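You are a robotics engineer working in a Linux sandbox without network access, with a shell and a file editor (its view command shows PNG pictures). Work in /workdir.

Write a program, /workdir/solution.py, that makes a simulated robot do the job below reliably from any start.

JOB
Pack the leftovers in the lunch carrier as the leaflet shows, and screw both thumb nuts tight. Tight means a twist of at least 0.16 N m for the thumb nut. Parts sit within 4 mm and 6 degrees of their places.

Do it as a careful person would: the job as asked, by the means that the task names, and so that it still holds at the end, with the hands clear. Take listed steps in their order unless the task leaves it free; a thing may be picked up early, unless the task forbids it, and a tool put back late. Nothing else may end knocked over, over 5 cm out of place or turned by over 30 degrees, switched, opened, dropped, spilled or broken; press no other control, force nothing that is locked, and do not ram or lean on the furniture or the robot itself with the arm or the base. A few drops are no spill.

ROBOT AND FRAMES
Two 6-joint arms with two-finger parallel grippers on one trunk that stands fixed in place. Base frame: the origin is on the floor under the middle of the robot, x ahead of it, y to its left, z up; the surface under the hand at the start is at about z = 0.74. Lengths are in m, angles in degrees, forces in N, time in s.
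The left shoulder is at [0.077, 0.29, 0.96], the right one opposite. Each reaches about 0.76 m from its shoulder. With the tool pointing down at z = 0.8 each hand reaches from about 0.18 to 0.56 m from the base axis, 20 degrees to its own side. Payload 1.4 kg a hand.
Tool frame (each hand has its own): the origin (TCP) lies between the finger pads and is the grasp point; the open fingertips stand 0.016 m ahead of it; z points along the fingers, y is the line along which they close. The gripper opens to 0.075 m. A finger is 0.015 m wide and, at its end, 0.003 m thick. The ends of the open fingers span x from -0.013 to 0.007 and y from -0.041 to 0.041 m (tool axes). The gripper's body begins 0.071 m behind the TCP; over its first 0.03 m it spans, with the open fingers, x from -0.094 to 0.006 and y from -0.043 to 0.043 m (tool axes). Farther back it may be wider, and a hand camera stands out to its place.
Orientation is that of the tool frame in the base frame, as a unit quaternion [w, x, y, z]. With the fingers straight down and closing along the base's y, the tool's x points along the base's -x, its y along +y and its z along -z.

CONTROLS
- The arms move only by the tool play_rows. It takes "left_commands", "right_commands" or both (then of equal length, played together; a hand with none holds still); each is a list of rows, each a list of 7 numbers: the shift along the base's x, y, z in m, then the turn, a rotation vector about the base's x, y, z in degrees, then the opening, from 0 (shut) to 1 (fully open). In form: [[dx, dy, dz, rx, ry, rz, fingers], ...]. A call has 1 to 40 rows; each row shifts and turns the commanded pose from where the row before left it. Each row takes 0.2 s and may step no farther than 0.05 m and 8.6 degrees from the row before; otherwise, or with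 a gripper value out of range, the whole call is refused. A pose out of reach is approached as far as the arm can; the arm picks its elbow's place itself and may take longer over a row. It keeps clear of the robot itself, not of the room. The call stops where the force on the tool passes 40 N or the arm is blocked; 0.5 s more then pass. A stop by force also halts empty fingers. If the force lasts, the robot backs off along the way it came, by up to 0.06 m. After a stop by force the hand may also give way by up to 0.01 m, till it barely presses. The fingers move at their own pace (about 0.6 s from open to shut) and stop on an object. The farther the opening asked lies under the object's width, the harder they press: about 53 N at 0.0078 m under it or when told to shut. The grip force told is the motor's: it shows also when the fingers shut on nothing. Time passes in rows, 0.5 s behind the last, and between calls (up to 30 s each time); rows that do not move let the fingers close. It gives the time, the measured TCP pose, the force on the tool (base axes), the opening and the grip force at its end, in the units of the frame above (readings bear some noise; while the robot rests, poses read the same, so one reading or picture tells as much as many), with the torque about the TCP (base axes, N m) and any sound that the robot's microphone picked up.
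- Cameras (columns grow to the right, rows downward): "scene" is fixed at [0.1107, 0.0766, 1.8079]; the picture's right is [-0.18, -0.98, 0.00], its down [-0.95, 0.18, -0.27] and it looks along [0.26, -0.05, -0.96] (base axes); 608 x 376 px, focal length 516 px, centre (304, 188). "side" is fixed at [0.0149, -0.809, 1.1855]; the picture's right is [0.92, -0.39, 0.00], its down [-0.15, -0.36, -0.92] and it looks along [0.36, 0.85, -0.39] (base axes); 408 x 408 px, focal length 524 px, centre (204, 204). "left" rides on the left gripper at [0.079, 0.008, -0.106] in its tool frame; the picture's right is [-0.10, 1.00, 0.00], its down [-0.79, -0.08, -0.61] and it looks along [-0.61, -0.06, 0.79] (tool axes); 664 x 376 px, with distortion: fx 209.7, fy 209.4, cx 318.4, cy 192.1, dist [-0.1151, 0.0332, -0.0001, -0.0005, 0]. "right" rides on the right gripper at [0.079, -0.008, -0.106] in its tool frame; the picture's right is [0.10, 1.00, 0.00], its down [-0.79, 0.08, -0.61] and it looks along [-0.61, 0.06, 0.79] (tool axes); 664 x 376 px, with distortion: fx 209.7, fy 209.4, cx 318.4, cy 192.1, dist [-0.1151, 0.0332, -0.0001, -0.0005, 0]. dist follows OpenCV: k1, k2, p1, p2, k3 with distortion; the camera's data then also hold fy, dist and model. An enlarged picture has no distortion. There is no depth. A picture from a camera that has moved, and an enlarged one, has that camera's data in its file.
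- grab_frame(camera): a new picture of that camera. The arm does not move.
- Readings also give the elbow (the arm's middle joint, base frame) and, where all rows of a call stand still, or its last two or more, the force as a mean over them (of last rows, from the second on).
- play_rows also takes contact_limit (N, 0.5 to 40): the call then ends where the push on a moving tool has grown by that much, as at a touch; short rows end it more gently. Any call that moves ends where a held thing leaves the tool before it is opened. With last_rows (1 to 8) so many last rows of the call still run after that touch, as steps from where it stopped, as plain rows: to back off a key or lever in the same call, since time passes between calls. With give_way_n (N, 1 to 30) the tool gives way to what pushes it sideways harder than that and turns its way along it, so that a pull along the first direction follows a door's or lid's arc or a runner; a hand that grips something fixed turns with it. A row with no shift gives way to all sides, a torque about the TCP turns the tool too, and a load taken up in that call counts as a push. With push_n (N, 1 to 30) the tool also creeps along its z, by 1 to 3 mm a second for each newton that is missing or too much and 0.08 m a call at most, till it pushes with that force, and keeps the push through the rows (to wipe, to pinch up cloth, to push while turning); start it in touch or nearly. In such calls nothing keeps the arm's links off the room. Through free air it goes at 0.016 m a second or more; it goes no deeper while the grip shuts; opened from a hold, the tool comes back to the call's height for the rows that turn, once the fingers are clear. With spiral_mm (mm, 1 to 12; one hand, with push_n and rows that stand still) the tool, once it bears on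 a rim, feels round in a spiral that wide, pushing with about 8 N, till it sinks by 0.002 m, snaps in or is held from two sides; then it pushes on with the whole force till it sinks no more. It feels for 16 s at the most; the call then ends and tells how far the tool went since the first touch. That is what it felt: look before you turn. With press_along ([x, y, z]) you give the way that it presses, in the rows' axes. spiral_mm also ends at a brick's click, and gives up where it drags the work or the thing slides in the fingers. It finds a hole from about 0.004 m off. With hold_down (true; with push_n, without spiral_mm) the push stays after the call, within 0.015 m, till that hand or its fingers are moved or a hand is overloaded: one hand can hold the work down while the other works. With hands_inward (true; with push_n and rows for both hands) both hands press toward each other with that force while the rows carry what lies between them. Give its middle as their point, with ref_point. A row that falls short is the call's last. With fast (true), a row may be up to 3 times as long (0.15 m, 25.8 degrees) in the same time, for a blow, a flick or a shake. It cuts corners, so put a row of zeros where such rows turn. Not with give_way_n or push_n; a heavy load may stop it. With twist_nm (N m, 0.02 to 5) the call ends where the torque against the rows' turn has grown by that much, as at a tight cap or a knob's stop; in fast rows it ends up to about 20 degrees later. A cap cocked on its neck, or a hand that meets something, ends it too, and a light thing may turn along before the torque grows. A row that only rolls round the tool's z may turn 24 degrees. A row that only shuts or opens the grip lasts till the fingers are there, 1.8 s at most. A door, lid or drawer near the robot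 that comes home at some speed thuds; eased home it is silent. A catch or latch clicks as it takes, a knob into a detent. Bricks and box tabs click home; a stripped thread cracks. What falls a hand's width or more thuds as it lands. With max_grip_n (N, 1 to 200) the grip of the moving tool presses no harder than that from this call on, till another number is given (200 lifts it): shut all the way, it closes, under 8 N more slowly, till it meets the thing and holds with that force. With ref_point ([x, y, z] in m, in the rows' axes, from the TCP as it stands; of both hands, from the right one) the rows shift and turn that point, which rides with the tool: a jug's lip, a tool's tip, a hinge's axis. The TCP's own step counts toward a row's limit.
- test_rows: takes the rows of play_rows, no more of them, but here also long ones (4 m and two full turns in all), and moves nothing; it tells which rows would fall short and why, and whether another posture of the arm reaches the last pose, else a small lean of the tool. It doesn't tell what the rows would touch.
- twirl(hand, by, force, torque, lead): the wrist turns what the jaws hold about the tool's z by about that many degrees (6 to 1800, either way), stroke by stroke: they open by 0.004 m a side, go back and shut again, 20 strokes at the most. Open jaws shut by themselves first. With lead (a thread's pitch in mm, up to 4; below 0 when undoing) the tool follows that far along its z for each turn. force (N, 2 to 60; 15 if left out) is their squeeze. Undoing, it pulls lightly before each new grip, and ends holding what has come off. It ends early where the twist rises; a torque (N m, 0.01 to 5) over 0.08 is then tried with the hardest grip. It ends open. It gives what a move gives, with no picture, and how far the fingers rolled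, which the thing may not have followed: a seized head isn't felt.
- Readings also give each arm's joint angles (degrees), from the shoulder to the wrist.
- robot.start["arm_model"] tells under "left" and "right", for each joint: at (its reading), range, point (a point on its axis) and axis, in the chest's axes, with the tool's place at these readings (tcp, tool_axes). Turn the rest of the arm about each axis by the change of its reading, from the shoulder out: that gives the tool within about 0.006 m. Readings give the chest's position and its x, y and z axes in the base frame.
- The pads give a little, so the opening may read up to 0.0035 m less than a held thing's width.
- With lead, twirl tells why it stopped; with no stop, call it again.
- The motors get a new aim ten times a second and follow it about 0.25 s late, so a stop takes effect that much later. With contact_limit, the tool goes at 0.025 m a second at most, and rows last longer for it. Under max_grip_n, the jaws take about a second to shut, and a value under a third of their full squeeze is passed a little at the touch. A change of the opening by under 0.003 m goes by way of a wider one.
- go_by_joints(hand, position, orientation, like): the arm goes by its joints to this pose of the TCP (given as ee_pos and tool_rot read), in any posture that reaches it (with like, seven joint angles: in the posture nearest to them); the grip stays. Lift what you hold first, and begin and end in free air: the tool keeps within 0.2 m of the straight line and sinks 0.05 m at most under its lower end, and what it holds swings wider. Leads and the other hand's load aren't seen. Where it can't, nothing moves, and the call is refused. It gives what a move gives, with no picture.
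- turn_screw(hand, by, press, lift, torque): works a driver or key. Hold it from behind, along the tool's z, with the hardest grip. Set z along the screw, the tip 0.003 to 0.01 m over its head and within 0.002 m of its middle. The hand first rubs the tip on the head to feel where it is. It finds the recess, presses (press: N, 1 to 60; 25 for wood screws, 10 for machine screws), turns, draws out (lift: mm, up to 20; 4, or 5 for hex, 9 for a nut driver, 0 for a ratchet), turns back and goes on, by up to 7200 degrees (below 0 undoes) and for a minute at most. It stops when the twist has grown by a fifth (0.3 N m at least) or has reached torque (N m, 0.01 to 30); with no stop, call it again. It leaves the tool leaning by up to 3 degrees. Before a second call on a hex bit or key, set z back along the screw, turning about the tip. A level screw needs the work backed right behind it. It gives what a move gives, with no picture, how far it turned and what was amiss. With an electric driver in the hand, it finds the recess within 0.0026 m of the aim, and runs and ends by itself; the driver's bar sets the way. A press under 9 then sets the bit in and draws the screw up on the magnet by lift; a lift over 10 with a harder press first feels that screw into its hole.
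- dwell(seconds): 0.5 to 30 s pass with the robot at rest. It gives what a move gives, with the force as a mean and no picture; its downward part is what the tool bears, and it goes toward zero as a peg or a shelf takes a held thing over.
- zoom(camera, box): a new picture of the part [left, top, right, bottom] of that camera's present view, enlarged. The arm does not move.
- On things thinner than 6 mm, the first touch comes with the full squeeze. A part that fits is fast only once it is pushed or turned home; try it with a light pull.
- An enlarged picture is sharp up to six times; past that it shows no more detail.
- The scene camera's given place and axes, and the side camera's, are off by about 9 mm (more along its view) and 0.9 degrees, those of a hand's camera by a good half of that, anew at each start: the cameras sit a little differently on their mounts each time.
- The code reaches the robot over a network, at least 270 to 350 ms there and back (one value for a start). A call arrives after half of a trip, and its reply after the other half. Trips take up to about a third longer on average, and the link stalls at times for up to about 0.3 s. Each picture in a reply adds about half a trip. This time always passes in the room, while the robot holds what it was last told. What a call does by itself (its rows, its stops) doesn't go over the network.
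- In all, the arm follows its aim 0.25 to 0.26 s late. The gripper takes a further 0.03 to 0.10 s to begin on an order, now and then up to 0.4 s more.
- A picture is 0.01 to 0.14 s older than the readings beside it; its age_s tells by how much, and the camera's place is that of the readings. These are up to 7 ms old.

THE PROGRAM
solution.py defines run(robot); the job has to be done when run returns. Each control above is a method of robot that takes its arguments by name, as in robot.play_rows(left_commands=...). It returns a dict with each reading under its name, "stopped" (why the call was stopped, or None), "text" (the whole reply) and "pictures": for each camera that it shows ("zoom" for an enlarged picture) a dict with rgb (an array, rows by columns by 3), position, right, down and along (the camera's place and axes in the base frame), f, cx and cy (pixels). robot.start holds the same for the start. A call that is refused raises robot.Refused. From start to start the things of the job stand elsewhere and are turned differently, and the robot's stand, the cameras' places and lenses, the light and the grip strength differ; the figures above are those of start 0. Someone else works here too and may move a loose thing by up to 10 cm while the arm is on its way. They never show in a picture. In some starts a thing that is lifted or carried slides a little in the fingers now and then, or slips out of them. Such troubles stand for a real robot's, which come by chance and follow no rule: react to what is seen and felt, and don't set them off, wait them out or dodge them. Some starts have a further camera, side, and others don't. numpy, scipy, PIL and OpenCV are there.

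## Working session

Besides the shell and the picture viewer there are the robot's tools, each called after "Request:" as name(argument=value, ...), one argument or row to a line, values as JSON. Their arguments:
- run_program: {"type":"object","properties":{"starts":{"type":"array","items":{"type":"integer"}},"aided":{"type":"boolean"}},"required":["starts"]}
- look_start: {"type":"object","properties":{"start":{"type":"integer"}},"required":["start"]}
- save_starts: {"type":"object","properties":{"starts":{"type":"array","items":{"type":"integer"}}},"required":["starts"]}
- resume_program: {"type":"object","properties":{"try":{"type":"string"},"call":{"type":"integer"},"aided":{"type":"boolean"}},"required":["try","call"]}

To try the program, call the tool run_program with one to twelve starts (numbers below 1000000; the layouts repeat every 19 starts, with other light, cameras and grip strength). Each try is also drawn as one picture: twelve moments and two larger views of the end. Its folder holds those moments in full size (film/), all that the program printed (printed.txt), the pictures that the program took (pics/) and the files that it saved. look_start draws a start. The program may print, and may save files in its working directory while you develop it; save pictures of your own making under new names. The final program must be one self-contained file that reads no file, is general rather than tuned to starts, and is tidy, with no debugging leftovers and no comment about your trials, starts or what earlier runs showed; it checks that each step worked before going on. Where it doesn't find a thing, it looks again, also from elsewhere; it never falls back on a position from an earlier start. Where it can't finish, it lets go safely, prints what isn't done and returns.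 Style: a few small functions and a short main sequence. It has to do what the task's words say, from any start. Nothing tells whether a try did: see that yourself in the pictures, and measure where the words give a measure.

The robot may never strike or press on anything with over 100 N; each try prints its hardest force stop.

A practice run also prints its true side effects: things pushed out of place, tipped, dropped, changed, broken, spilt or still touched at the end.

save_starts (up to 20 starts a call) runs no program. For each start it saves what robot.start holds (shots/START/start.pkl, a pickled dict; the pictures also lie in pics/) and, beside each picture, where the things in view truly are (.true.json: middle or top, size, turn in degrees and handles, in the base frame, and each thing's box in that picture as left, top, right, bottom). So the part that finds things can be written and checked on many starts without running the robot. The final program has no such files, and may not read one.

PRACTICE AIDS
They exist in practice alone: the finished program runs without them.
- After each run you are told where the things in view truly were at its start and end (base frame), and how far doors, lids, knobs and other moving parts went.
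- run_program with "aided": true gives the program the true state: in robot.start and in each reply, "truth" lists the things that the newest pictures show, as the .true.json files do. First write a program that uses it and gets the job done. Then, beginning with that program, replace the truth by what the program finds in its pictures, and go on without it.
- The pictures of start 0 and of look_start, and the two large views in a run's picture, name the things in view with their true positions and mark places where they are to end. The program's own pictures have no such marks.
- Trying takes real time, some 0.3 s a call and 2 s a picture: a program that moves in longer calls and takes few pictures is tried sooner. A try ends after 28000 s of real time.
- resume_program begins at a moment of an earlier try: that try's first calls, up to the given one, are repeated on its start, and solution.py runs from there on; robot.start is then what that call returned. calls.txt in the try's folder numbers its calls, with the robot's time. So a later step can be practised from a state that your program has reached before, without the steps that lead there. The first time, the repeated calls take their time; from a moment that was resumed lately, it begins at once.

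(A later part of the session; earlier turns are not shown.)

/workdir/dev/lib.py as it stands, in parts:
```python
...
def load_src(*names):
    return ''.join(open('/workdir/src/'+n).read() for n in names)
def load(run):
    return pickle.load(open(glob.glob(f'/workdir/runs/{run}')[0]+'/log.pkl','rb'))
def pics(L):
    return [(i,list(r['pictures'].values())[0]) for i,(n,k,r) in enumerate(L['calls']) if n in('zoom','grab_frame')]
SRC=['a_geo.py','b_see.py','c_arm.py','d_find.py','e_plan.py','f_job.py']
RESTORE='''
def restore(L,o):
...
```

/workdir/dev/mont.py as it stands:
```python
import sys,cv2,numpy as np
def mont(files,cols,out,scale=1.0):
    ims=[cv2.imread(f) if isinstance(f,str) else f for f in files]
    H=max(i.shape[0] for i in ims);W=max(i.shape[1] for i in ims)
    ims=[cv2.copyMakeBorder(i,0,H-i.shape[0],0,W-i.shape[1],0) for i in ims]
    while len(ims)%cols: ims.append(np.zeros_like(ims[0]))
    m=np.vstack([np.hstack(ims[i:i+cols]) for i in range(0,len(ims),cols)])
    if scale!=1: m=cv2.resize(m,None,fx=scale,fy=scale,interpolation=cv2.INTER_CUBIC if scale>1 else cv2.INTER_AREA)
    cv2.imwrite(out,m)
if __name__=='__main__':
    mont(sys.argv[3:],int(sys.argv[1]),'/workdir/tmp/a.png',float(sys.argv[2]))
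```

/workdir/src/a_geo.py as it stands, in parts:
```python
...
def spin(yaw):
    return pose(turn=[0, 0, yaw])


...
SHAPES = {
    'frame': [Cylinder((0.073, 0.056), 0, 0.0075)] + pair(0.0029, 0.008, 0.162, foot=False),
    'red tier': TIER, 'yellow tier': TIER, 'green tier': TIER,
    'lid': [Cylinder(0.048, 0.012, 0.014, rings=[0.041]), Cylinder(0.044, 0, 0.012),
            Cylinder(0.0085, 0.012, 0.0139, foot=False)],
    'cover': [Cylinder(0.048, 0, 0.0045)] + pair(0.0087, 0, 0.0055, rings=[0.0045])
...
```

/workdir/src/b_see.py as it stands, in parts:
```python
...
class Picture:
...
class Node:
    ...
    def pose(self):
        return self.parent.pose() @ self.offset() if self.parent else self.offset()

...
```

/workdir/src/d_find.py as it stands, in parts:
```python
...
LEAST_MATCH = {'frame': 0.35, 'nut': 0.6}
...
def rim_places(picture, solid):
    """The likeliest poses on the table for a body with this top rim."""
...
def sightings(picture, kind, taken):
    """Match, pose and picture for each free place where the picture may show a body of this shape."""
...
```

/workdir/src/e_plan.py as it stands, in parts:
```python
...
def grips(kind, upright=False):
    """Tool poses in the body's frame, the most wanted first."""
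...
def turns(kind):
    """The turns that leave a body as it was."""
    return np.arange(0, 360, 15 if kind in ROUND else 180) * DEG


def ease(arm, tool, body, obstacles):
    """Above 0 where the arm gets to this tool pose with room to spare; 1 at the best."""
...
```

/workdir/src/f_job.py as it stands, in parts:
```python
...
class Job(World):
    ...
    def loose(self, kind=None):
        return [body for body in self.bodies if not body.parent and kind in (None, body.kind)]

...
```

```bash
cd /workdir; for s in 10 4 17; do echo == $s; cat runs/011_start$s/printed.txt | cut -c1-220; done; ls runs/011_start10; cat dev/lib.py; cat dev/ov.py
```

```text
== 10
shift frame left [0.39 0.  ] 20
 25   72s at grip      err   2.5   0.4   1.7 r -0.1  0.4  0.2 m 0 71 72 | true z 0.740 tilt 0 xy [0.46, 0.004] yaw -89 est z 0.7402 tilt 0.1 w 45.1
 28   76s lifted       err   0.3  -3.8   3.2 r -0.4 -0.5  0.9 m 77 | true z 0.752 tilt 2 xy [0.456, 0.007] yaw -88 est z 0.7591 tilt 1.7 w 5.6
 32   82s over         err   1.8   6.4  -1.9 r -1.9  0.8 -0.8 m 51 | true z 0.749 tilt 2 xy [0.382, -0.002] yaw -94 est z 0.7531 tilt 2.1 w 5.6
 33   87s down         err  12.4   0.7  -0.8 r  0.4 -1.3  0.7 | true z 0.740 tilt 0 xy [0.386, 0.006] yaw -101 est z 0.7392 tilt 1.4 w 5.7
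 36   90s released     err   2.1   1.4   1.0 r -0.0  0.2 -9.8 m 62 | true z 0.740 tilt 0 xy [0.386, 0.006] yaw -101 est z 0.7410 tilt 0.2 w 44.8
pack red tier left [-0.003  0.047  0.044] 20
 45  116s at grip      err  -0.9  -2.0  -0.5 r  0.1 -0.3  0.0 m 71 74 | true z 0.740 tilt 0 xy [129 372] yaw 32 est z 0.7399 tilt 0.0 w 21.9
 48  119s lifted       err   1.4   0.7   0.1 r  0.4  0.4  1.2 m 75 | true z 0.762 tilt 1 xy [130 372] yaw 34 est z 0.7641 tilt 0.7 w 4.0
 55  140s align 0.170  err   1.2   2.9   0.4 r  0.4  0.2  0.3 m 74 71 | true z 0.917 tilt 1 xy [ 3 -2] yaw -100 est z 0.9196 tilt 0.4 w 4.0
 57  144s align 0.170  err   1.6  -1.4   2.1 r -0.0 -0.1 -0.0 m 74 71 | true z 0.919 tilt 1 xy [-2 -1] yaw -100 est z 0.9213 tilt 0.4 w 4.0
 62  157s align 0.133  err  -0.6  -2.0  -2.3 r -0.2  0.2  0.3 m 72 77 | true z 0.876 tilt 2 xy [-1  2] yaw -100 est z 0.8798 tilt 0.2 w 4.0
 64  161s align 0.133  err  -0.2   0.2  -1.5 r -0.0 -0.0 -0.2 m 74 79 | true z 0.878 tilt 1 xy [1 0] yaw -101 est z 0.8806 tilt 0.4 w 4.0
 66  165s down 0.112   err  -0.1  -1.3  -4.4 r -0.0  0.3 -0.2 m 74 77 | true z 0.854 tilt 2 xy [-1  1] yaw -100 est z 0.8567 tilt 0.1 w 4.0
 68  171s down 0.057   err   0.8  -0.2   3.1 r -0.0 -0.3 -0.3 m 72 76 | true z 0.808 tilt 2 xy [0 0] yaw -100 est z 0.8092 tilt 0.7 w 4.0
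 70  177s down 0.005   err   1.0   0.5   1.7 r  0.1 -0.3  0.2 m 74 73 | true z 0.754 tilt 2 xy [1 0] yaw -100 est z 0.7558 tilt 0.6 w 4.0
 71  181s down         err   1.1  -0.1   1.3 r  0.3  0.1 -0.0 | true z 0.749 tilt 2 xy [1 0] yaw -100 est z 0.7504 tilt 0.4 w 4.0
 74  184s released     err   1.4   0.3   0.5 r  0.2 -0.9  0.8 m 73 | true z 0.750 tilt 0 xy [0 0] yaw -100 est z 0.7496 tilt 1.3 w 22.3
TROUBLE no room for the lid
== 4
shift nut left [0.306 0.091] 20
 26   79s at grip      err  -0.5  -0.9  -1.0 r  0.2 -0.0 -0.2 m 0 88 88 | true z 0.740 tilt 0 xy [-85 -17] yaw 7 est z 0.7400 tilt 0.0 w 49.9
 29   82s lifted       err   0.5   0.3  -1.9 r -0.0  1.0  0.0 m 82 | true z 0.760 tilt 1 xy [-88 -15] yaw 6 est z 0.7607 tilt 1.6 w 24.6
 33   96s over         err   0.8  -0.8  -0.0 r  0.3 -0.5 -0.0 m 85 | true z 0.755 tilt 1 xy [-154   99] yaw -114 est z 0.7550 tilt 0.6 w 24.6
 34  100s down         err  -0.6   2.2  -0.4 r  0.4 -0.2 -0.1 | true z 0.740 tilt 1 xy [-152   98] yaw -114 est z 0.7396 tilt 0.5 w 24.6
 37  103s released     err  -0.2   0.4  -0.2 r -0.5 -0.1 -0.0 m 84 | true z 0.740 tilt 0 xy [-152   98] yaw -114 est z 0.7398 tilt 0.5 w 50.7
shift frame left [0.4 0. ] 20
 44  123s at grip      err  -1.0   0.7  -1.0 r -0.1  0.0  0.0 m 72 73 | true z 0.740 tilt 0 xy [0.464, -0.01] yaw -90 est z 0.7402 tilt 0.1 w 45.5
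 47  127s lifted       err   1.6   1.6  -1.4 r  0.1 -0.6  0.3 m 78 | true z 0.754 tilt 1 xy [0.463, -0.008] yaw -90 est z 0.7599 tilt 0.9 w 5.7
TROUBLE the frame has left the fingers
== 17
TROUBLE not found: lid
calls.txt
film
film.png
log.pkl
pics
printed.txt
solution.py
import pickle,sys,time,glob,json,os
sys.path.insert(0,'/workdir/dev')
from mont import mont
def load_src(*names):
    return ''.join(open('/workdir/src/'+n).read() for n in names)
def load(run):
    return pickle.load(open(glob.glob(f'/workdir/runs/{run}')[0]+'/log.pkl','rb'))
def pics(L):
    return [(i,list(r['pictures'].values())[0]) for i,(n,k,r) in enumerate(L['calls']) if n in('zoom','grab_frame')]
SRC=['a_geo.py','b_see.py','c_arm.py','d_find.py','e_plan.py','f_job.py']
RESTORE='''
def restore(L,o):
    class R: start=L['calls'][0][2]
    w=Job(R); st=o['state']; nodes={}
    for a,q,wd in zip(w.arms,st['q'],st['width']):
        nodes.update({a.hand+'.base':a.links.parent,a.hand+'.tool':a.tool,a.hand+'.cam':a.camera}); a.links.q=q; a.width=wd
    nodes['scene']=w.scene; nodes.update(enumerate(w.bodies))
    for k,(loc,par) in st['local'].items():
        nodes[k].local=loc
        if isinstance(k,int): nodes[k].parent=nodes.get(par)
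    w.x=st['x'].copy(); w.P=st['P'].copy()
    pic=Picture(list(L['calls'][o['call']][2]['pictures'].values())[0],nodes[o['cam']])
    pic.clear=np.unpackbits(o['clear'])[:pic.clear.size].reshape(pic.clear.shape)
    return w,pic,[nodes[b] for b in o['bodies']]
'''
from lib import *
import cv2,numpy as np
# usage: ov.py run cols scale call...
L=load(sys.argv[1]); cols=int(sys.argv[2]); k=float(sys.argv[3]); ims=[]
for c in map(int,sys.argv[4:]):
    c=max(i for i,_ in pics(L) if i<=c)
    p=list(L['calls'][c][2]['pictures'].values())[0]; O=[o for o in L['obs'] if o['call']==c]
    im=p['rgb'][:,:,::-1].copy()
    if O:
        cl=np.unpackbits(O[-1]['clear'])[:im.shape[0]*im.shape[1]].reshape(im.shape[:2]); im[cl==0]=(im[cl==0]*[1,1,1]+[25,0,0]).clip(0,255)
    im=cv2.resize(im,None,fx=k,fy=k,interpolation=cv2.INTER_CUBIC)
    for o in O:
        if 'b' in os.environ.get('SHOW',''):
            for u in o['before'][::2]: cv2.circle(im,tuple(np.round(((u+.5)*k-.5)*16).astype(int)),10,(0,255,255),-1,cv2.LINE_AA,4)
        for u in o['after']: cv2.circle(im,tuple(np.round(((u+.5)*k-.5)*16).astype(int)),12,(255,0,255),-1,cv2.LINE_AA,4)
    cv2.putText(im,'%d '%c+' '.join('%s %.2f'%((o['kinds'][0] or 'fing')[:3],o['match']) for o in O),(4,16),0,.55,(255,255,255),1,cv2.LINE_AA); ims.append(im)
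mont(ims,cols,'/workdir/tmp/a.png')
```

```bash
cd /workdir/dev; cat > t20.py <<'E'
from lib import *
exec(load_src(*SRC)+RESTORE)
L=load('011_start10'); o=L['obs'][-1]
w,pic,b=restore(L,o)
w.first_place=np.array([.46,.004,.74])
for b in w.bodies: print(b.kind,np.round(b.pose()[:3,3],3),b.parent is not None)
lid=w.loose('lid')[0]
end=w.frame.pose()@pose([0,0,.04])
for arm in w.arms:
  for g in grips('lid'):
    print(arm.hand,round(np.degrees(np.arccos(-g[2,2]))),' '.join('%.2f'%ease(arm,end@spin(t)@g,lid,w.bodies) for t in turns('lid')))
    print('   take',' '.join('%.2f'%ease(arm,lid.pose()@spin(t)@g,lid,w.bodies) for t in turns('lid')))
E
python3 t20.py; python3 ov.py 011_start4 3 1 44 47 51; cat ../runs/011_start4/calls.txt | tail -12 | cut -c1-200
```

```text
red tier [0.388 0.003 0.749] True
yellow tier [0.459 0.206 0.74 ] False
green tier [0.302 0.249 0.74 ] False
cover [ 0.483 -0.192  0.74 ] False
lid [ 0.359 -0.158  0.74 ] False
lid [ 0.364 -0.356  0.74 ] False
frame [0.388 0.003 0.741] False
nut [ 0.303 -0.046  0.74 ] False
nut [0.369 0.403 0.74 ] False
left 10 -1.00 -1.00 -1.00 -1.00 -1.00 -1.00 -1.00 -1.00 -1.00 -1.36 -1.33 -1.32 -1.32 -1.31 -1.31 -1.30 -1.30 -1.30 -1.31 -1.31 -1.32 -1.32 -1.33 -1.36
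   take -1.00 -1.00 -1.00 -1.00 -1.00 -1.00 -1.00 -1.00 -1.00 -1.00 -1.00 -1.00 -1.00 -1.00 -1.00 -1.00 -1.00 -1.00 -1.00 -1.00 -1.00 -1.00 -1.00 -1.00
left 20 -1.00 -1.00 -1.00 -1.00 -1.00 -1.00 -1.00 -1.00 -1.00 -1.37 -1.33 -1.32 -1.30 -1.30 -1.30 -1.30 -1.30 -1.30 -1.30 -1.30 -1.30 -1.32 -1.34 -1.37
   take 1.04 -1.00 -1.00 -1.00 -1.00 -1.00 -1.00 -1.00 -1.00 -1.00 -1.00 -1.00 -1.00 -1.00 -1.00 -1.00 0.14 0.31 0.17 1.07 0.84 1.08 1.07 1.06
left 0 -1.39 -1.00 -1.00 -1.00 -1.00 -1.00 -1.00 -1.00 -1.39 -1.35 -1.33 -1.34 -1.34 -1.35 -1.35 -1.35 -1.35 -1.35 -1.35 -1.35 -1.34 -1.34 -1.33 -1.35
   take -1.00 -1.00 -1.00 -1.00 0.08 -1.00 -1.00 -1.00 -1.00 -1.00 -1.00 -1.00 -1.00 -1.00 -1.00 -1.00 -1.00 -1.00 -1.00 -1.00 -1.00 -1.00 -1.00 -1.00
left 30 -1.00 -1.00 -1.00 -1.00 -1.00 -1.00 -1.00 -1.00 -1.00 -1.38 -1.34 -1.31 -1.30 -1.30 -1.30 -1.30 -1.30 -1.30 -1.30 -1.30 -1.30 -1.31 -1.35 -1.39
   take 1.08 1.04 -1.00 -1.00 -1.00 -1.00 -1.00 -1.00 -1.00 -1.00 -1.00 -1.00 -1.00 -1.00 -1.00 -1.00 0.20 0.23 0.18 0.53 0.48 1.10 1.10 1.10
left 40 -1.00 -1.00 -1.00 -1.00 -1.00 -1.00 -1.00 -1.00 -1.00 -1.00 -1.34 -1.29 -1.28 -1.28 -1.28 -1.28 -1.28 -1.28 -1.28 -1.28 -1.28 -1.29 -1.34 -1.00
   take 1.10 1.06 -1.00 -1.00 -1.00 -1.00 -1.00 -1.00 -1.00 -1.00 -1.00 -1.00 -1.00 -1.00 -1.00 -1.00 -0.21 -1.19 -1.07 0.48 0.86 1.10 1.10 1.10
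right 10 -1.31 -1.00 -1.00 -1.00 -1.00 -1.00 -1.00 -1.00 -1.00 -1.00 -1.00 -1.00 -1.00 -1.00 -1.38 -1.34 -1.33 -1.32 -1.32 -1.31 -1.31 -1.31 -1.31 -1.31
   take 1.10 1.10 1.10 0.75 0.77 1.05 -1.00 -1.00 -1.00 -1.00 -1.00 -1.00 -1.00 -1.00 -1.00 -1.00 -1.00 -1.00 0.17 1.05 1.09 1.10 1.10 1.10
right 20 -1.30 -1.00 -1.00 -1.00 -1.00 -1.00 -1.00 -1.00 -1.00 -1.00 -1.00 -1.00 -1.00 -1.00 -1.39 -1.35 -1.33 -1.31 -1.30 -1.30 -1.30 -1.30 -1.30 -1.30
   take 1.10 1.10 1.10 1.10 1.10 1.10 -1.00 -1.00 -1.00 -1.00 -1.00 -1.00 -1.00 -1.00 -1.00 -1.00 -1.00 -1.00 -1.00 1.04 0.84 1.10 1.10 1.10
right 0 -1.35 -1.00 -1.00 -1.00 -1.00 -1.00 -1.00 -1.00 -1.00 -1.00 -1.00 -1.00 -1.00 -1.00 -1.37 -1.33 -1.34 -1.34 -1.35 -1.35 -1.36 -1.36 -1.36 -1.36
   take 1.10 1.10 1.10 0.72 0.16 0.45 -1.00 -1.00 -1.00 -1.00 -1.00 -1.00 -1.00 -1.00 -1.00 -1.00 -1.00 -1.00 0.13 1.06 1.10 1.10 1.10 1.10
right 30 -1.30 -1.00 -1.00 -1.00 -1.00 -1.00 -1.00 -1.00 -1.00 -1.00 -1.00 -1.00 -1.00 -1.00 -1.00 -1.36 -1.33 -1.30 -1.30 -1.30 -1.30 -1.30 -1.30 -1.30
   take 1.09 1.08 1.08 1.09 1.09 1.10 -1.00 -1.00 -1.00 -1.00 -1.00 -1.00 -1.00 -1.00 -1.00 -1.00 -1.00 -1.00 -1.00 0.45 0.44 1.10 1.10 1.10
right 40 -1.28 -1.00 -1.00 -1.00 -1.00 -1.00 -1.00 -1.00 -1.00 -1.00 -1.00 -1.00 -1.00 -1.00 -1.00 -1.36 -1.31 -1.28 -1.28 -1.28 -1.28 -1.28 -1.28 -1.28
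   take 1.07 1.06 1.06 1.06 1.07 1.09 1.10 -1.00 -1.00 -1.00 -1.00 -1.00 -1.00 -1.00 -1.00 -1.00 -1.00 -1.00 -1.00 -1.00 0.80 1.09 1.10 1.08
41 114.5 s zoom
42 118.0 s play_rows
43 118.3 s zoom
44 122.6 s play_rows
45 124.2 s play_rows
46 126.8 s play_rows
47 127.2 s zoom
48 128.7 s play_rows
49 130.0 s play_rows
50 133.2 s play_rows
51 136.4 s play_rows
52 136.8 s zoom
```

View /workdir/tmp/a.png

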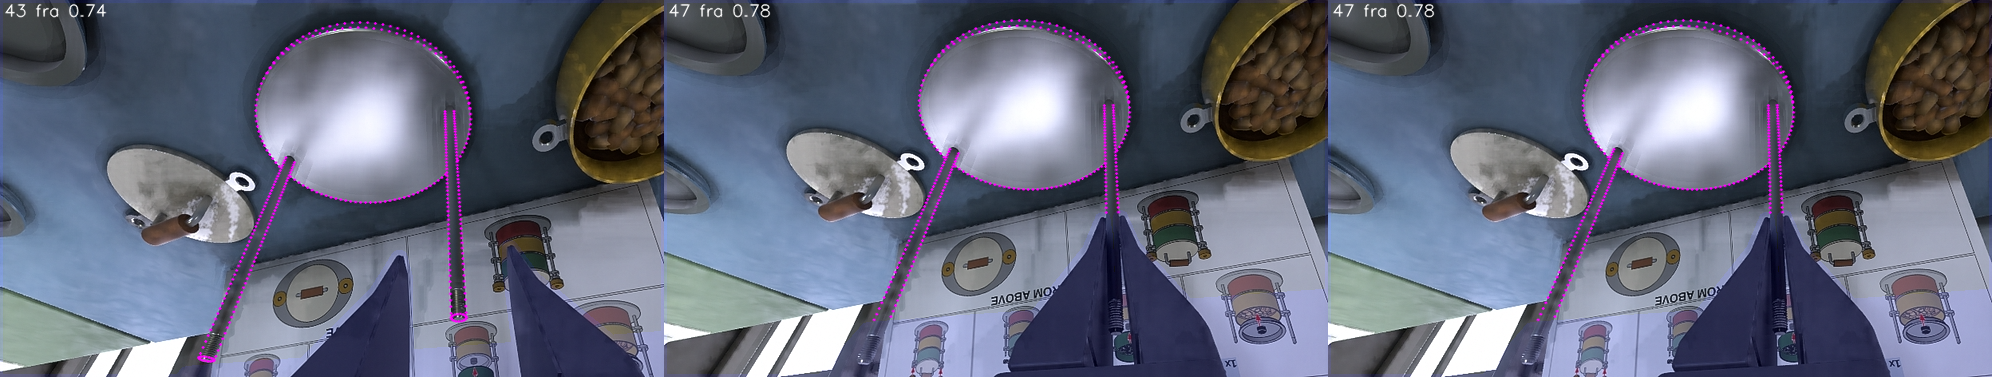

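View /workdir/runs/011_start10/film.png

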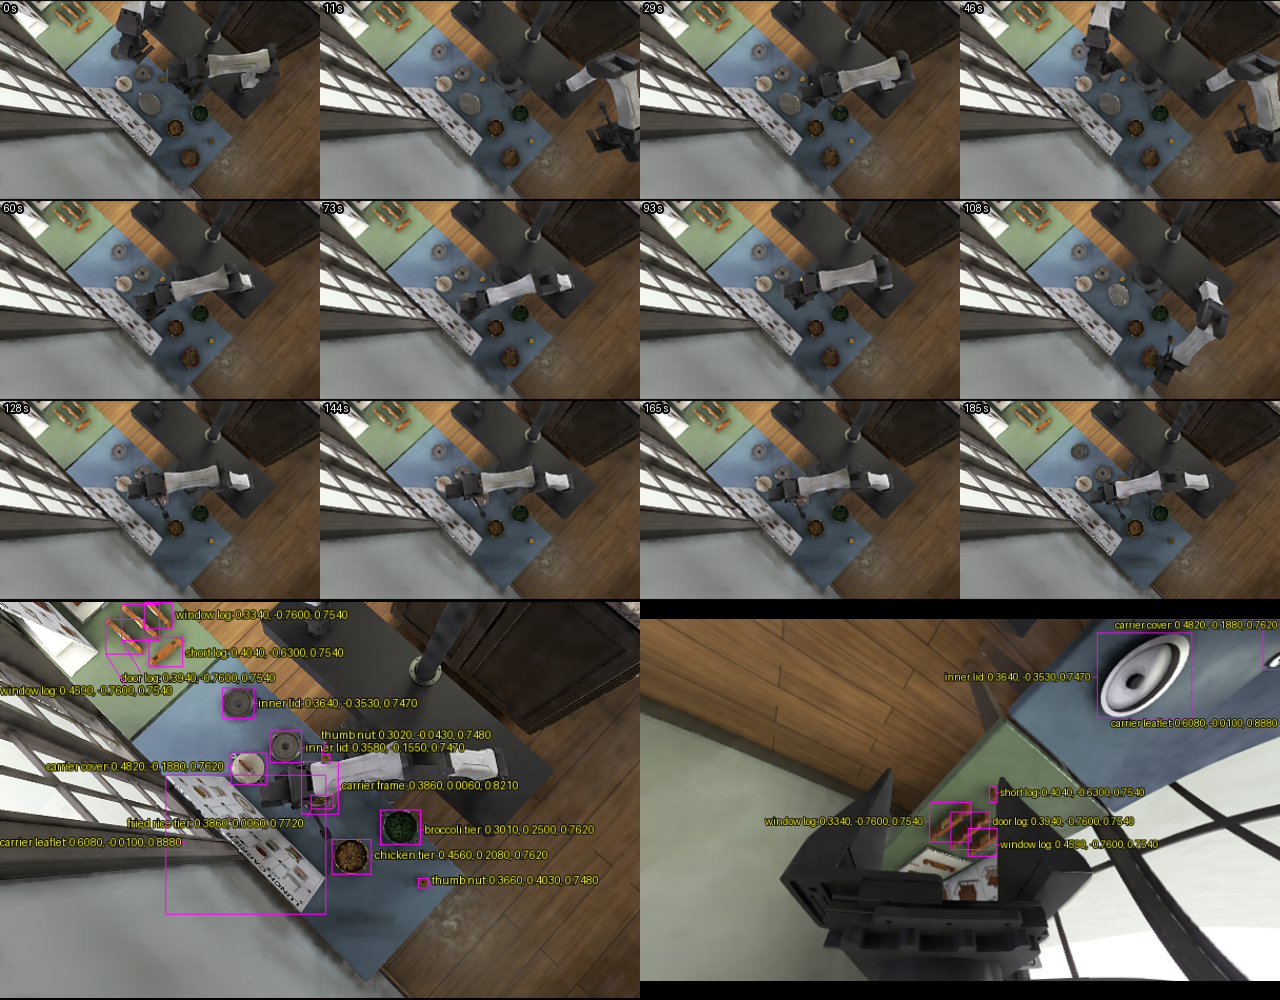

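```bash
cd /workdir/dev; SHOW=b python3 ov.py 011_start4 1 1.5 52; cp ../tmp/a.png ../tmp/b.png; python3 - <<'E'
from lib import *
import cv2
L=load('011_start17')
ims=[p['rgb'][:,:,::-1] for i,p in pics(L)]
mont(ims[:1],1,'/workdir/tmp/a.png')
for t in L['calls'][0][2]['truth']: print(t['name'],t['centre'])
E
```

```text
carrier frame [0.514, 0.04, 0.821]
fried rice tier [0.506, 0.386, 0.762]
chicken tier [0.532, 0.234, 0.762]
broccoli tier [0.39, 0.201, 0.762]
inner lid [0.4, -0.134, 0.747]
inner lid [0.548, -0.284, 0.747]
carrier cover [0.527, -0.141, 0.762]
thumb nut [0.374, 0.023, 0.748]
thumb nut [0.361, -0.226, 0.748]
carrier leaflet [0.658, 0.04, 0.888]
short log [0.454, -0.58, 0.754]
```

View /workdir/tmp/a.png

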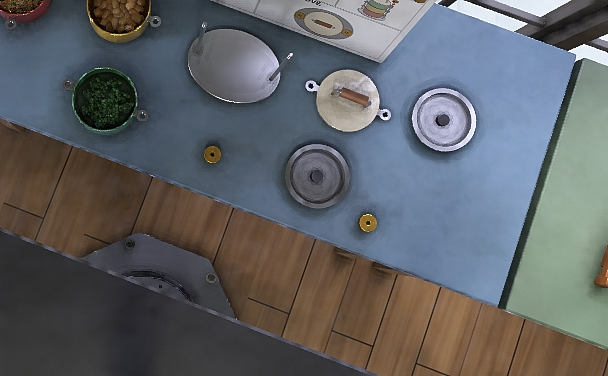

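View /workdir/tmp/b.png

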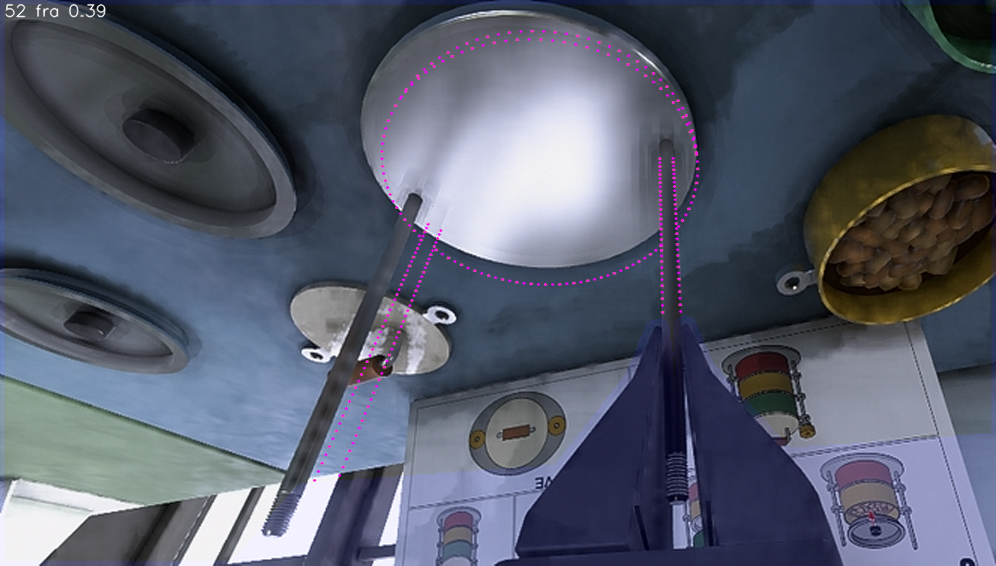

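```bash
cd /workdir/dev; cat tr.py | head -30; python3 tr.py 011_start10 26 36; cat t14.py
```

```text
from lib import *
exec(load_src('a_geo.py','b_see.py','c_arm.py'))
np.set_printoptions(precision=1,suppress=True,linewidth=170,sign=' ')
# usage: tr.py run first last : commanded vs read
L=load(sys.argv[1]); st=L['calls'][0][2]; lo,hi=map(int,sys.argv[2:4]); w=World(); K={h:Linkage(w,st,h) for h in('left','right')}
def rp(r,h):
    q=r[h+'_tool_rot']; return pose(r[h+'_ee_pos'],Rotation.from_quat([*q[1:],q[0]]).as_rotvec())
C={h:rp(st,h) for h in K}
for i,(n,k,r) in enumerate(L['calls'][1:hi+1],1):
    for h in K:
        rows=k.get(h+'_commands')
        if rows:
            for row in rows: C[h]=pose(C[h][:3,3]+row[:3],turn_of(pose(turn=np.array(row[3:6])*DEG)@C[h]))
            if i>=lo:
                q=np.array(r[h+'_joint angles'])[JOINTS]; qc=K[h].inverse(inv(K[h].mount)@C[h],q*DEG)
                print(i,h[0],'n%2d'%len(rows),'cmd',C[h][:3,3]*1000,'read-cmd',(rp(r,h)-C[h])[:3,3]*1000,'q',q.round().astype(int),'dq',q-qc/DEG if qc is not None else None,'F',np.round(r[h+'_wrist_force']).astype(int))
    if i>=lo and n!='play_rows': print(i,n)
26 l n 2 cmd [ 458.4   66.9  859. ] read-cmd [-1.7  1.1 -2.1] q [ 30  38  82  42  93  19] dq [-0.   0.1  0.2  0.  -0.1 -0.2] F [-1  0  0]
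27 l n 7 cmd [ 473.4   49.3  922.7] read-cmd [-20.   19.2 -47.3] q [ 30  37  79  47  93  19] dq [-0.   4.   2.5  2.5  2.1 -0.9] F [  1   0 -11]
28 zoom
29 l n 1 cmd [ 467.1   51.8  944.4] read-cmd [-15.5  17.2 -44.2] q [ 30  37  73  54  93  19] dq [ 0.   3.8  2.5  1.9  2.1 -0.9] F [  0   0 -12]
30 l n 2 cmd [ 401.1   39.   941.6] read-cmd [-15.8  20.8 -38.1] q [ 36  24  92  47  94  23] dq [-0.2  4.2  1.   4.   1.8 -1.4] F [10 -6 -8]
31 l n12 cmd [ 402.8   36.9  901. ] read-cmd [-18.7  23.  -31.4] q [ 36  25  99  38  94  23] dq [-0.2  2.7  2.   3.3  1.8 -1.2] F [ -3   2 -10]
32 zoom
33 l n20 cmd [ 394.8   55.1  855.7] read-cmd [-1.8 11.3  1.4] q [ 34  29  95  41  94  23] dq [-0.9 -0.5  0.2  1.6  0.4 -0.5] F [ 2  2  2]
34 l n 2 cmd [ 394.8   55.1  855.7] read-cmd [-3.4  8.1  1.6] q [ 35  29  95  41  94  23] dq [-0.4 -0.5  0.2  1.5  0.4 -0.5] F [ 0  2  0]
35 l n 4 cmd [ 393.2   62.3  907.8] read-cmd [-1.7  1.4 -8.4] q [ 35  27  89  50  94  23] dq [-0.   0.6  1.1 -0.9 -0.1 -0.1] F [ 0  0 -4]
36 zoom
from lib import *
exec(load_src('a_geo.py','b_see.py','c_arm.py','d_find.py'))
np.set_printoptions(precision=1,suppress=True,linewidth=170)
NAME={'frame':'carrier frame','red tier':'fried rice tier','yellow tier':'chicken tier','green tier':'broccoli tier','lid':'inner lid','cover':'carrier cover','nut':'thumb nut'}
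def errs(w,truth):
    o=[]
    for b in w.bodies:
        T=b.pose(); tr=min([x for x in truth if x['name']==NAME[b.kind]],key=lambda x:np.hypot(*(np.array(x['centre'][:2])-T[:2,3]))); d=(T[:2,3]-tr['centre'][:2])*1000
        o.append('%s %d,%d'%(b.kind[:3],*np.round(d))+('/%d'%round((yaw_of(T)/DEG-tr['yaw']+90)%180-90) if b.kind not in ROUND else ''))
    return ' '.join(o)
for run in sys.argv[1:]:
    L=load(run)
    class R: start=L['calls'][0][2]
    w=World(); arms=[Arm(w,R,h) for h in ('left','right')]; sc=Camera(w,R,'scene'); P=pics(L); t=time.time()
    w.bodies=[Node(w,None,pose(),ON_TABLE,k) for k in ['red tier','yellow tier','green tier','cover','lid','lid','frame','nut','nut']]
    truth=[x for i,_ in P[:3] for x in L['calls'][i][2]['truth']]
    miss=locate(w,[Picture(p,sc) for i,p in P[:3]],list(w.bodies))
    print(run,'%.1fs'%(time.time()-t),[b.kind for b in miss],errs(w,truth))
    ims=[]
    for j,(i,p) in enumerate(P[5:]):
        a=arms[j//2]; a.read([r for n,k,r in L['calls'][:i] if n=='play_rows'][-1])
        a.camera.shoot=lambda *x:Picture(p,a.camera)
        m0=w.fit(Picture(p,a.camera),{a.tool:finger_outline(a.width)})
        pic=a.shoot(); t0=a.tool.pose(); ms=[w.observe(pic,[b],least=.45) for b in sorted(w.bodies,key=lambda b:-len(w.visible(b,pic))/norm(b.pose()[:3,3]-a.camera.pose()[:3,3]))]; d=a.tool.pose()@inv(t0)
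        print(' |',' '.join('%d'%(m*100) for m in ms),end='')
        im=cv2.resize(pic.rgb[:,:,::-1]//(2-pic.clear[...,None]),None,fx=1.2,fy=1.2)
        for u in w.linearise(pic,{b:w.visible(b,pic) for b in w.bodies})[0]: cv2.circle(im,tuple(np.round(((u+.5)*1.2-.5)*16).astype(int)),8,(255,0,255),-1,cv2.LINE_AA,4)
        ims.append(im)
    print('\n    ',errs(w,truth)); mont(ims,2,'/workdir/tmp/a.png')
```

```bash
cd /workdir/dev; cat > t21.py <<'E'
from lib import *
exec(load_src(*SRC)+RESTORE)
L=load('011_start17')
class R: start=L['calls'][0][2]
w=Job(R)
P=[Picture(p,w.scene) for i,p in pics(L)]
for k,p in enumerate(P):
    print(k,[np.round(T[:2,3],3).tolist() for T in rim_places(p,SHAPES['lid'][0])])
    LEAST_MATCH['lid']=0
    print([(round(m,2),np.round(T[:2,3],3).tolist()) for m,T,_ in sightings(p,'lid',[])])
    print('cover',[(round(m,2),np.round(T[:2,3],3).tolist()) for m,T,_ in sightings(p,'cover',[])])
for o in L['obs']: print(o['bodies'],o['match'])
for k,v in L['obs'][-1]['state']['local'].items():
    if isinstance(k,int): print(k,np.round(v[0][:3,3],3))
E
python3 t21.py
```

```text
0 [[0.543, -0.289], [0.518, -0.145], [0.394, -0.14], [0.39, 0.197], [0.507, 0.01], [0.523, 0.227], [0.506, 0.057], [0.268, 0.039]]
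[(np.float64(0.91), [0.543, -0.289]), (np.float64(0.51), [0.519, -0.145]), (np.float64(0.83), [0.394, -0.14]), (np.float64(0.76), [0.39, 0.198]), (np.float64(0.36), [0.508, 0.006]), (np.float64(0.27), [0.506, 0.057]), (np.float64(0.33), [0.268, 0.039])]
cover [(np.float64(0.8), [0.521, -0.147]), (np.float64(0.58), [0.391, 0.2])]
1 [[0.543, -0.289], [0.535, 0.23], [0.518, -0.145], [0.394, -0.14], [0.508, 0.388], [0.39, 0.197], [0.507, 0.01], [0.506, 0.057]]
[(np.float64(0.91), [0.543, -0.289]), (np.float64(0.8), [0.535, 0.23]), (np.float64(0.47), [0.519, -0.145]), (np.float64(0.85), [0.394, -0.14]), (np.float64(0.71), [0.508, 0.388]), (np.float64(0.7), [0.39, 0.198]), (np.float64(0.33), [0.507, 0.01]), (np.float64(0.29), [0.506, 0.062])]
cover [(np.float64(0.57), [0.538, 0.233]), (np.float64(0.79), [0.521, -0.147]), (np.float64(0.59), [0.391, 0.199]), (np.float64(0.55), [0.51, 0.391])]
2 [[0.535, 0.231], [0.507, 0.388], [0.387, 0.199], [0.507, 0.01], [0.506, 0.058], [0.528, 0.391], [0.394, -0.14], [0.631, 0.205]]
[(np.float64(0.79), [0.535, 0.232]), (np.float64(0.68), [0.508, 0.387]), (np.float64(0.72), [0.39, 0.197]), (np.float64(0.32), [0.507, 0.01]), (np.float64(0.28), [0.505, 0.062]), (np.float64(0.43), [0.513, 0.388]), (np.float64(0.35), [0.631, 0.204])]
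cover [(np.float64(0.56), [0.538, 0.233]), (np.float64(0.6), [0.39, 0.2]), (np.float64(0.56), [0.51, 0.39])]
[3, 6, 7] 0.7702461585420124
[0, 1, 4, 8] 0.8468042598060355
[2] 0.7785938585511992
0 [0.499 0.379 0.74 ]
1 [0.525 0.227 0.74 ]
2 [0.384 0.194 0.74 ]
3 [ 0.521 -0.147  0.74 ]
4 [ 0.394 -0.14   0.74 ]
5 [0. 0. 0.]
6 [0.508 0.034 0.74 ]
7 [ 0.356 -0.232  0.74 ]
8 [0.368 0.017 0.74 ]
```

```bash
cd /workdir/dev; cat > tt.py <<'E'
from lib import *
exec(load_src('a_geo.py'))
# usage: tt.py run name hand first last : truth of a thing per call
L=load(sys.argv[1]); name=sys.argv[2]; h=sys.argv[3]
for i in range(int(sys.argv[4]),int(sys.argv[5])+1):
    n,k,r=L['calls'][i]; s=''
    if h+'_tool_rot' in r:
        q=r[h+'_tool_rot']; T=pose(r[h+'_ee_pos'],Rotation.from_quat([*q[1:],q[0]]).as_rotvec()); s='tcp %s hd %.1f w %.1f'%(np.round(T[:3,3]*1000,1),np.degrees(np.arctan2(-T[0,1],T[1,1])),r[h+'_width']*1000)
    print(i,n[:4],len(k.get(h+'_commands',[])),s,[(t['centre'],t['yaw'],t['tilt'],t['foot_top_z']) for t in r.get('truth',[]) if name in t['name']])
E
python3 tt.py 011_start4 frame left 44 52; python3 tt.py 011_start10 frame left 25 36; python3 - <<'E'
from lib import *
L=load('011_start10'); r=L['calls'][70][2]; print(r.keys()); print(r['truth'][:2]); print(r['text'][:1500])
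E
```

```text
44 play 15 tcp [464.1  47.9 864.3] hd -8.7 w 45.5 [([0.464, -0.01, 0.821], -90.0, 0, [0.74, 0.903])]
45 play 2 tcp [464.7  46.9 864.5] hd -8.6 w 5.7 [([0.464, -0.01, 0.821], -90.0, 0, [0.74, 0.903])]
46 play 8 tcp [464.7  47.4 884.5] hd -8.5 w 5.7 [([0.463, -0.008, 0.837], -90.0, 1, [0.754, 0.921])]
47 zoom 0  [([0.463, -0.008, 0.838], -90.0, 1, [0.754, 0.921])]
48 play 1 tcp [464.6  47.3 911.9] hd -8.5 w 5.7 [([0.463, -0.008, 0.865], -90.0, 2, [0.781, 0.95])]
49 play 2 tcp [403.5  56.7 914.7] hd -9.1 w 5.7 [([0.395, 0.003, 0.868], -95.0, 4, [0.781, 0.955])]
50 play 12 tcp [406.9  54.9 882.4] hd -8.9 w 5.7 [([0.4, 0.0, 0.837], -95.0, 2, [0.754, 0.921])]
51 play 11 tcp [405.4  52.7 878.1] hd -9.2 w 5.7 [([0.398, -0.002, 0.833], -95.0, 2, [0.749, 0.917])]
52 zoom 0  [([0.398, -0.002, 0.833], -95.0, 2, [0.749, 0.917])]
25 play 14 tcp [456.9  68.3 856.7] hd -10.7 w 45.1 [([0.46, 0.004, 0.821], -89.0, 0, [0.74, 0.903])]
26 play 2 tcp [456.7  68.  856.9] hd -10.7 w 5.6 [([0.46, 0.004, 0.821], -89.0, 0, [0.74, 0.903])]
27 play 7 tcp [453.4  68.5 875.4] hd -10.5 w 5.6 [([0.456, 0.007, 0.836], -88.0, 2, [0.752, 0.92])]
28 zoom 0  [([0.456, 0.007, 0.836], -88.0, 2, [0.752, 0.921])]
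29 play 1 tcp [451.6  69.  900.2] hd -10.6 w 5.6 [([0.454, 0.008, 0.86], -88.0, 3, [0.774, 0.946])]
30 play 2 tcp [385.3  59.8 903.5] hd -12.4 w 5.6 [([0.382, -0.001, 0.865], -94.0, 3, [0.779, 0.951])]
31 play 12 tcp [384.1  59.9 869.6] hd -12.3 w 5.6 [([0.382, -0.002, 0.833], -94.0, 2, [0.749, 0.917])]
32 zoom 0  [([0.382, -0.002, 0.833], -94.0, 2, [0.749, 0.917])]
33 play 20 tcp [393.   66.4 857.1] hd -10.7 w 5.7 [([0.386, 0.006, 0.822], -101.0, 0, [0.74, 0.903])]
34 play 2 tcp [391.4  63.2 857.3] hd -11.2 w 44.8 [([0.386, 0.006, 0.821], -101.0, 0, [0.74, 0.903])]
35 play 4 tcp [391.5  63.7 899.4] hd -11.2 w 44.8 [([0.386, 0.006, 0.821], -101.0, 0, [0.74, 0.903])]
36 zoom 0  [([0.386, 0.006, 0.821], -101.0, 0, [0.74, 0.903])]
dict_keys(['stopped', 'text', '1.00 times; it has an f, cx and cy of its own', 'truth', 'pictures'])
[{'name': 'carrier frame', 'centre': [0.386, 0.006, 0.821], 'size': [0.146, 0.112, 0.163], 'yaw': -100.0, 'tilt': 0, 'foot_top_z': [0.74, 0.903]}, {'name': 'fried rice tier', 'centre': [0.387, 0.006, 0.777], 'size': [0.137, 0.096, 0.044], 'yaw': -100.0, 'tilt': 2, 'foot_top_z': [0.754, 0.801]}]
1.00 times; it has an f, cx and cy of its own
```

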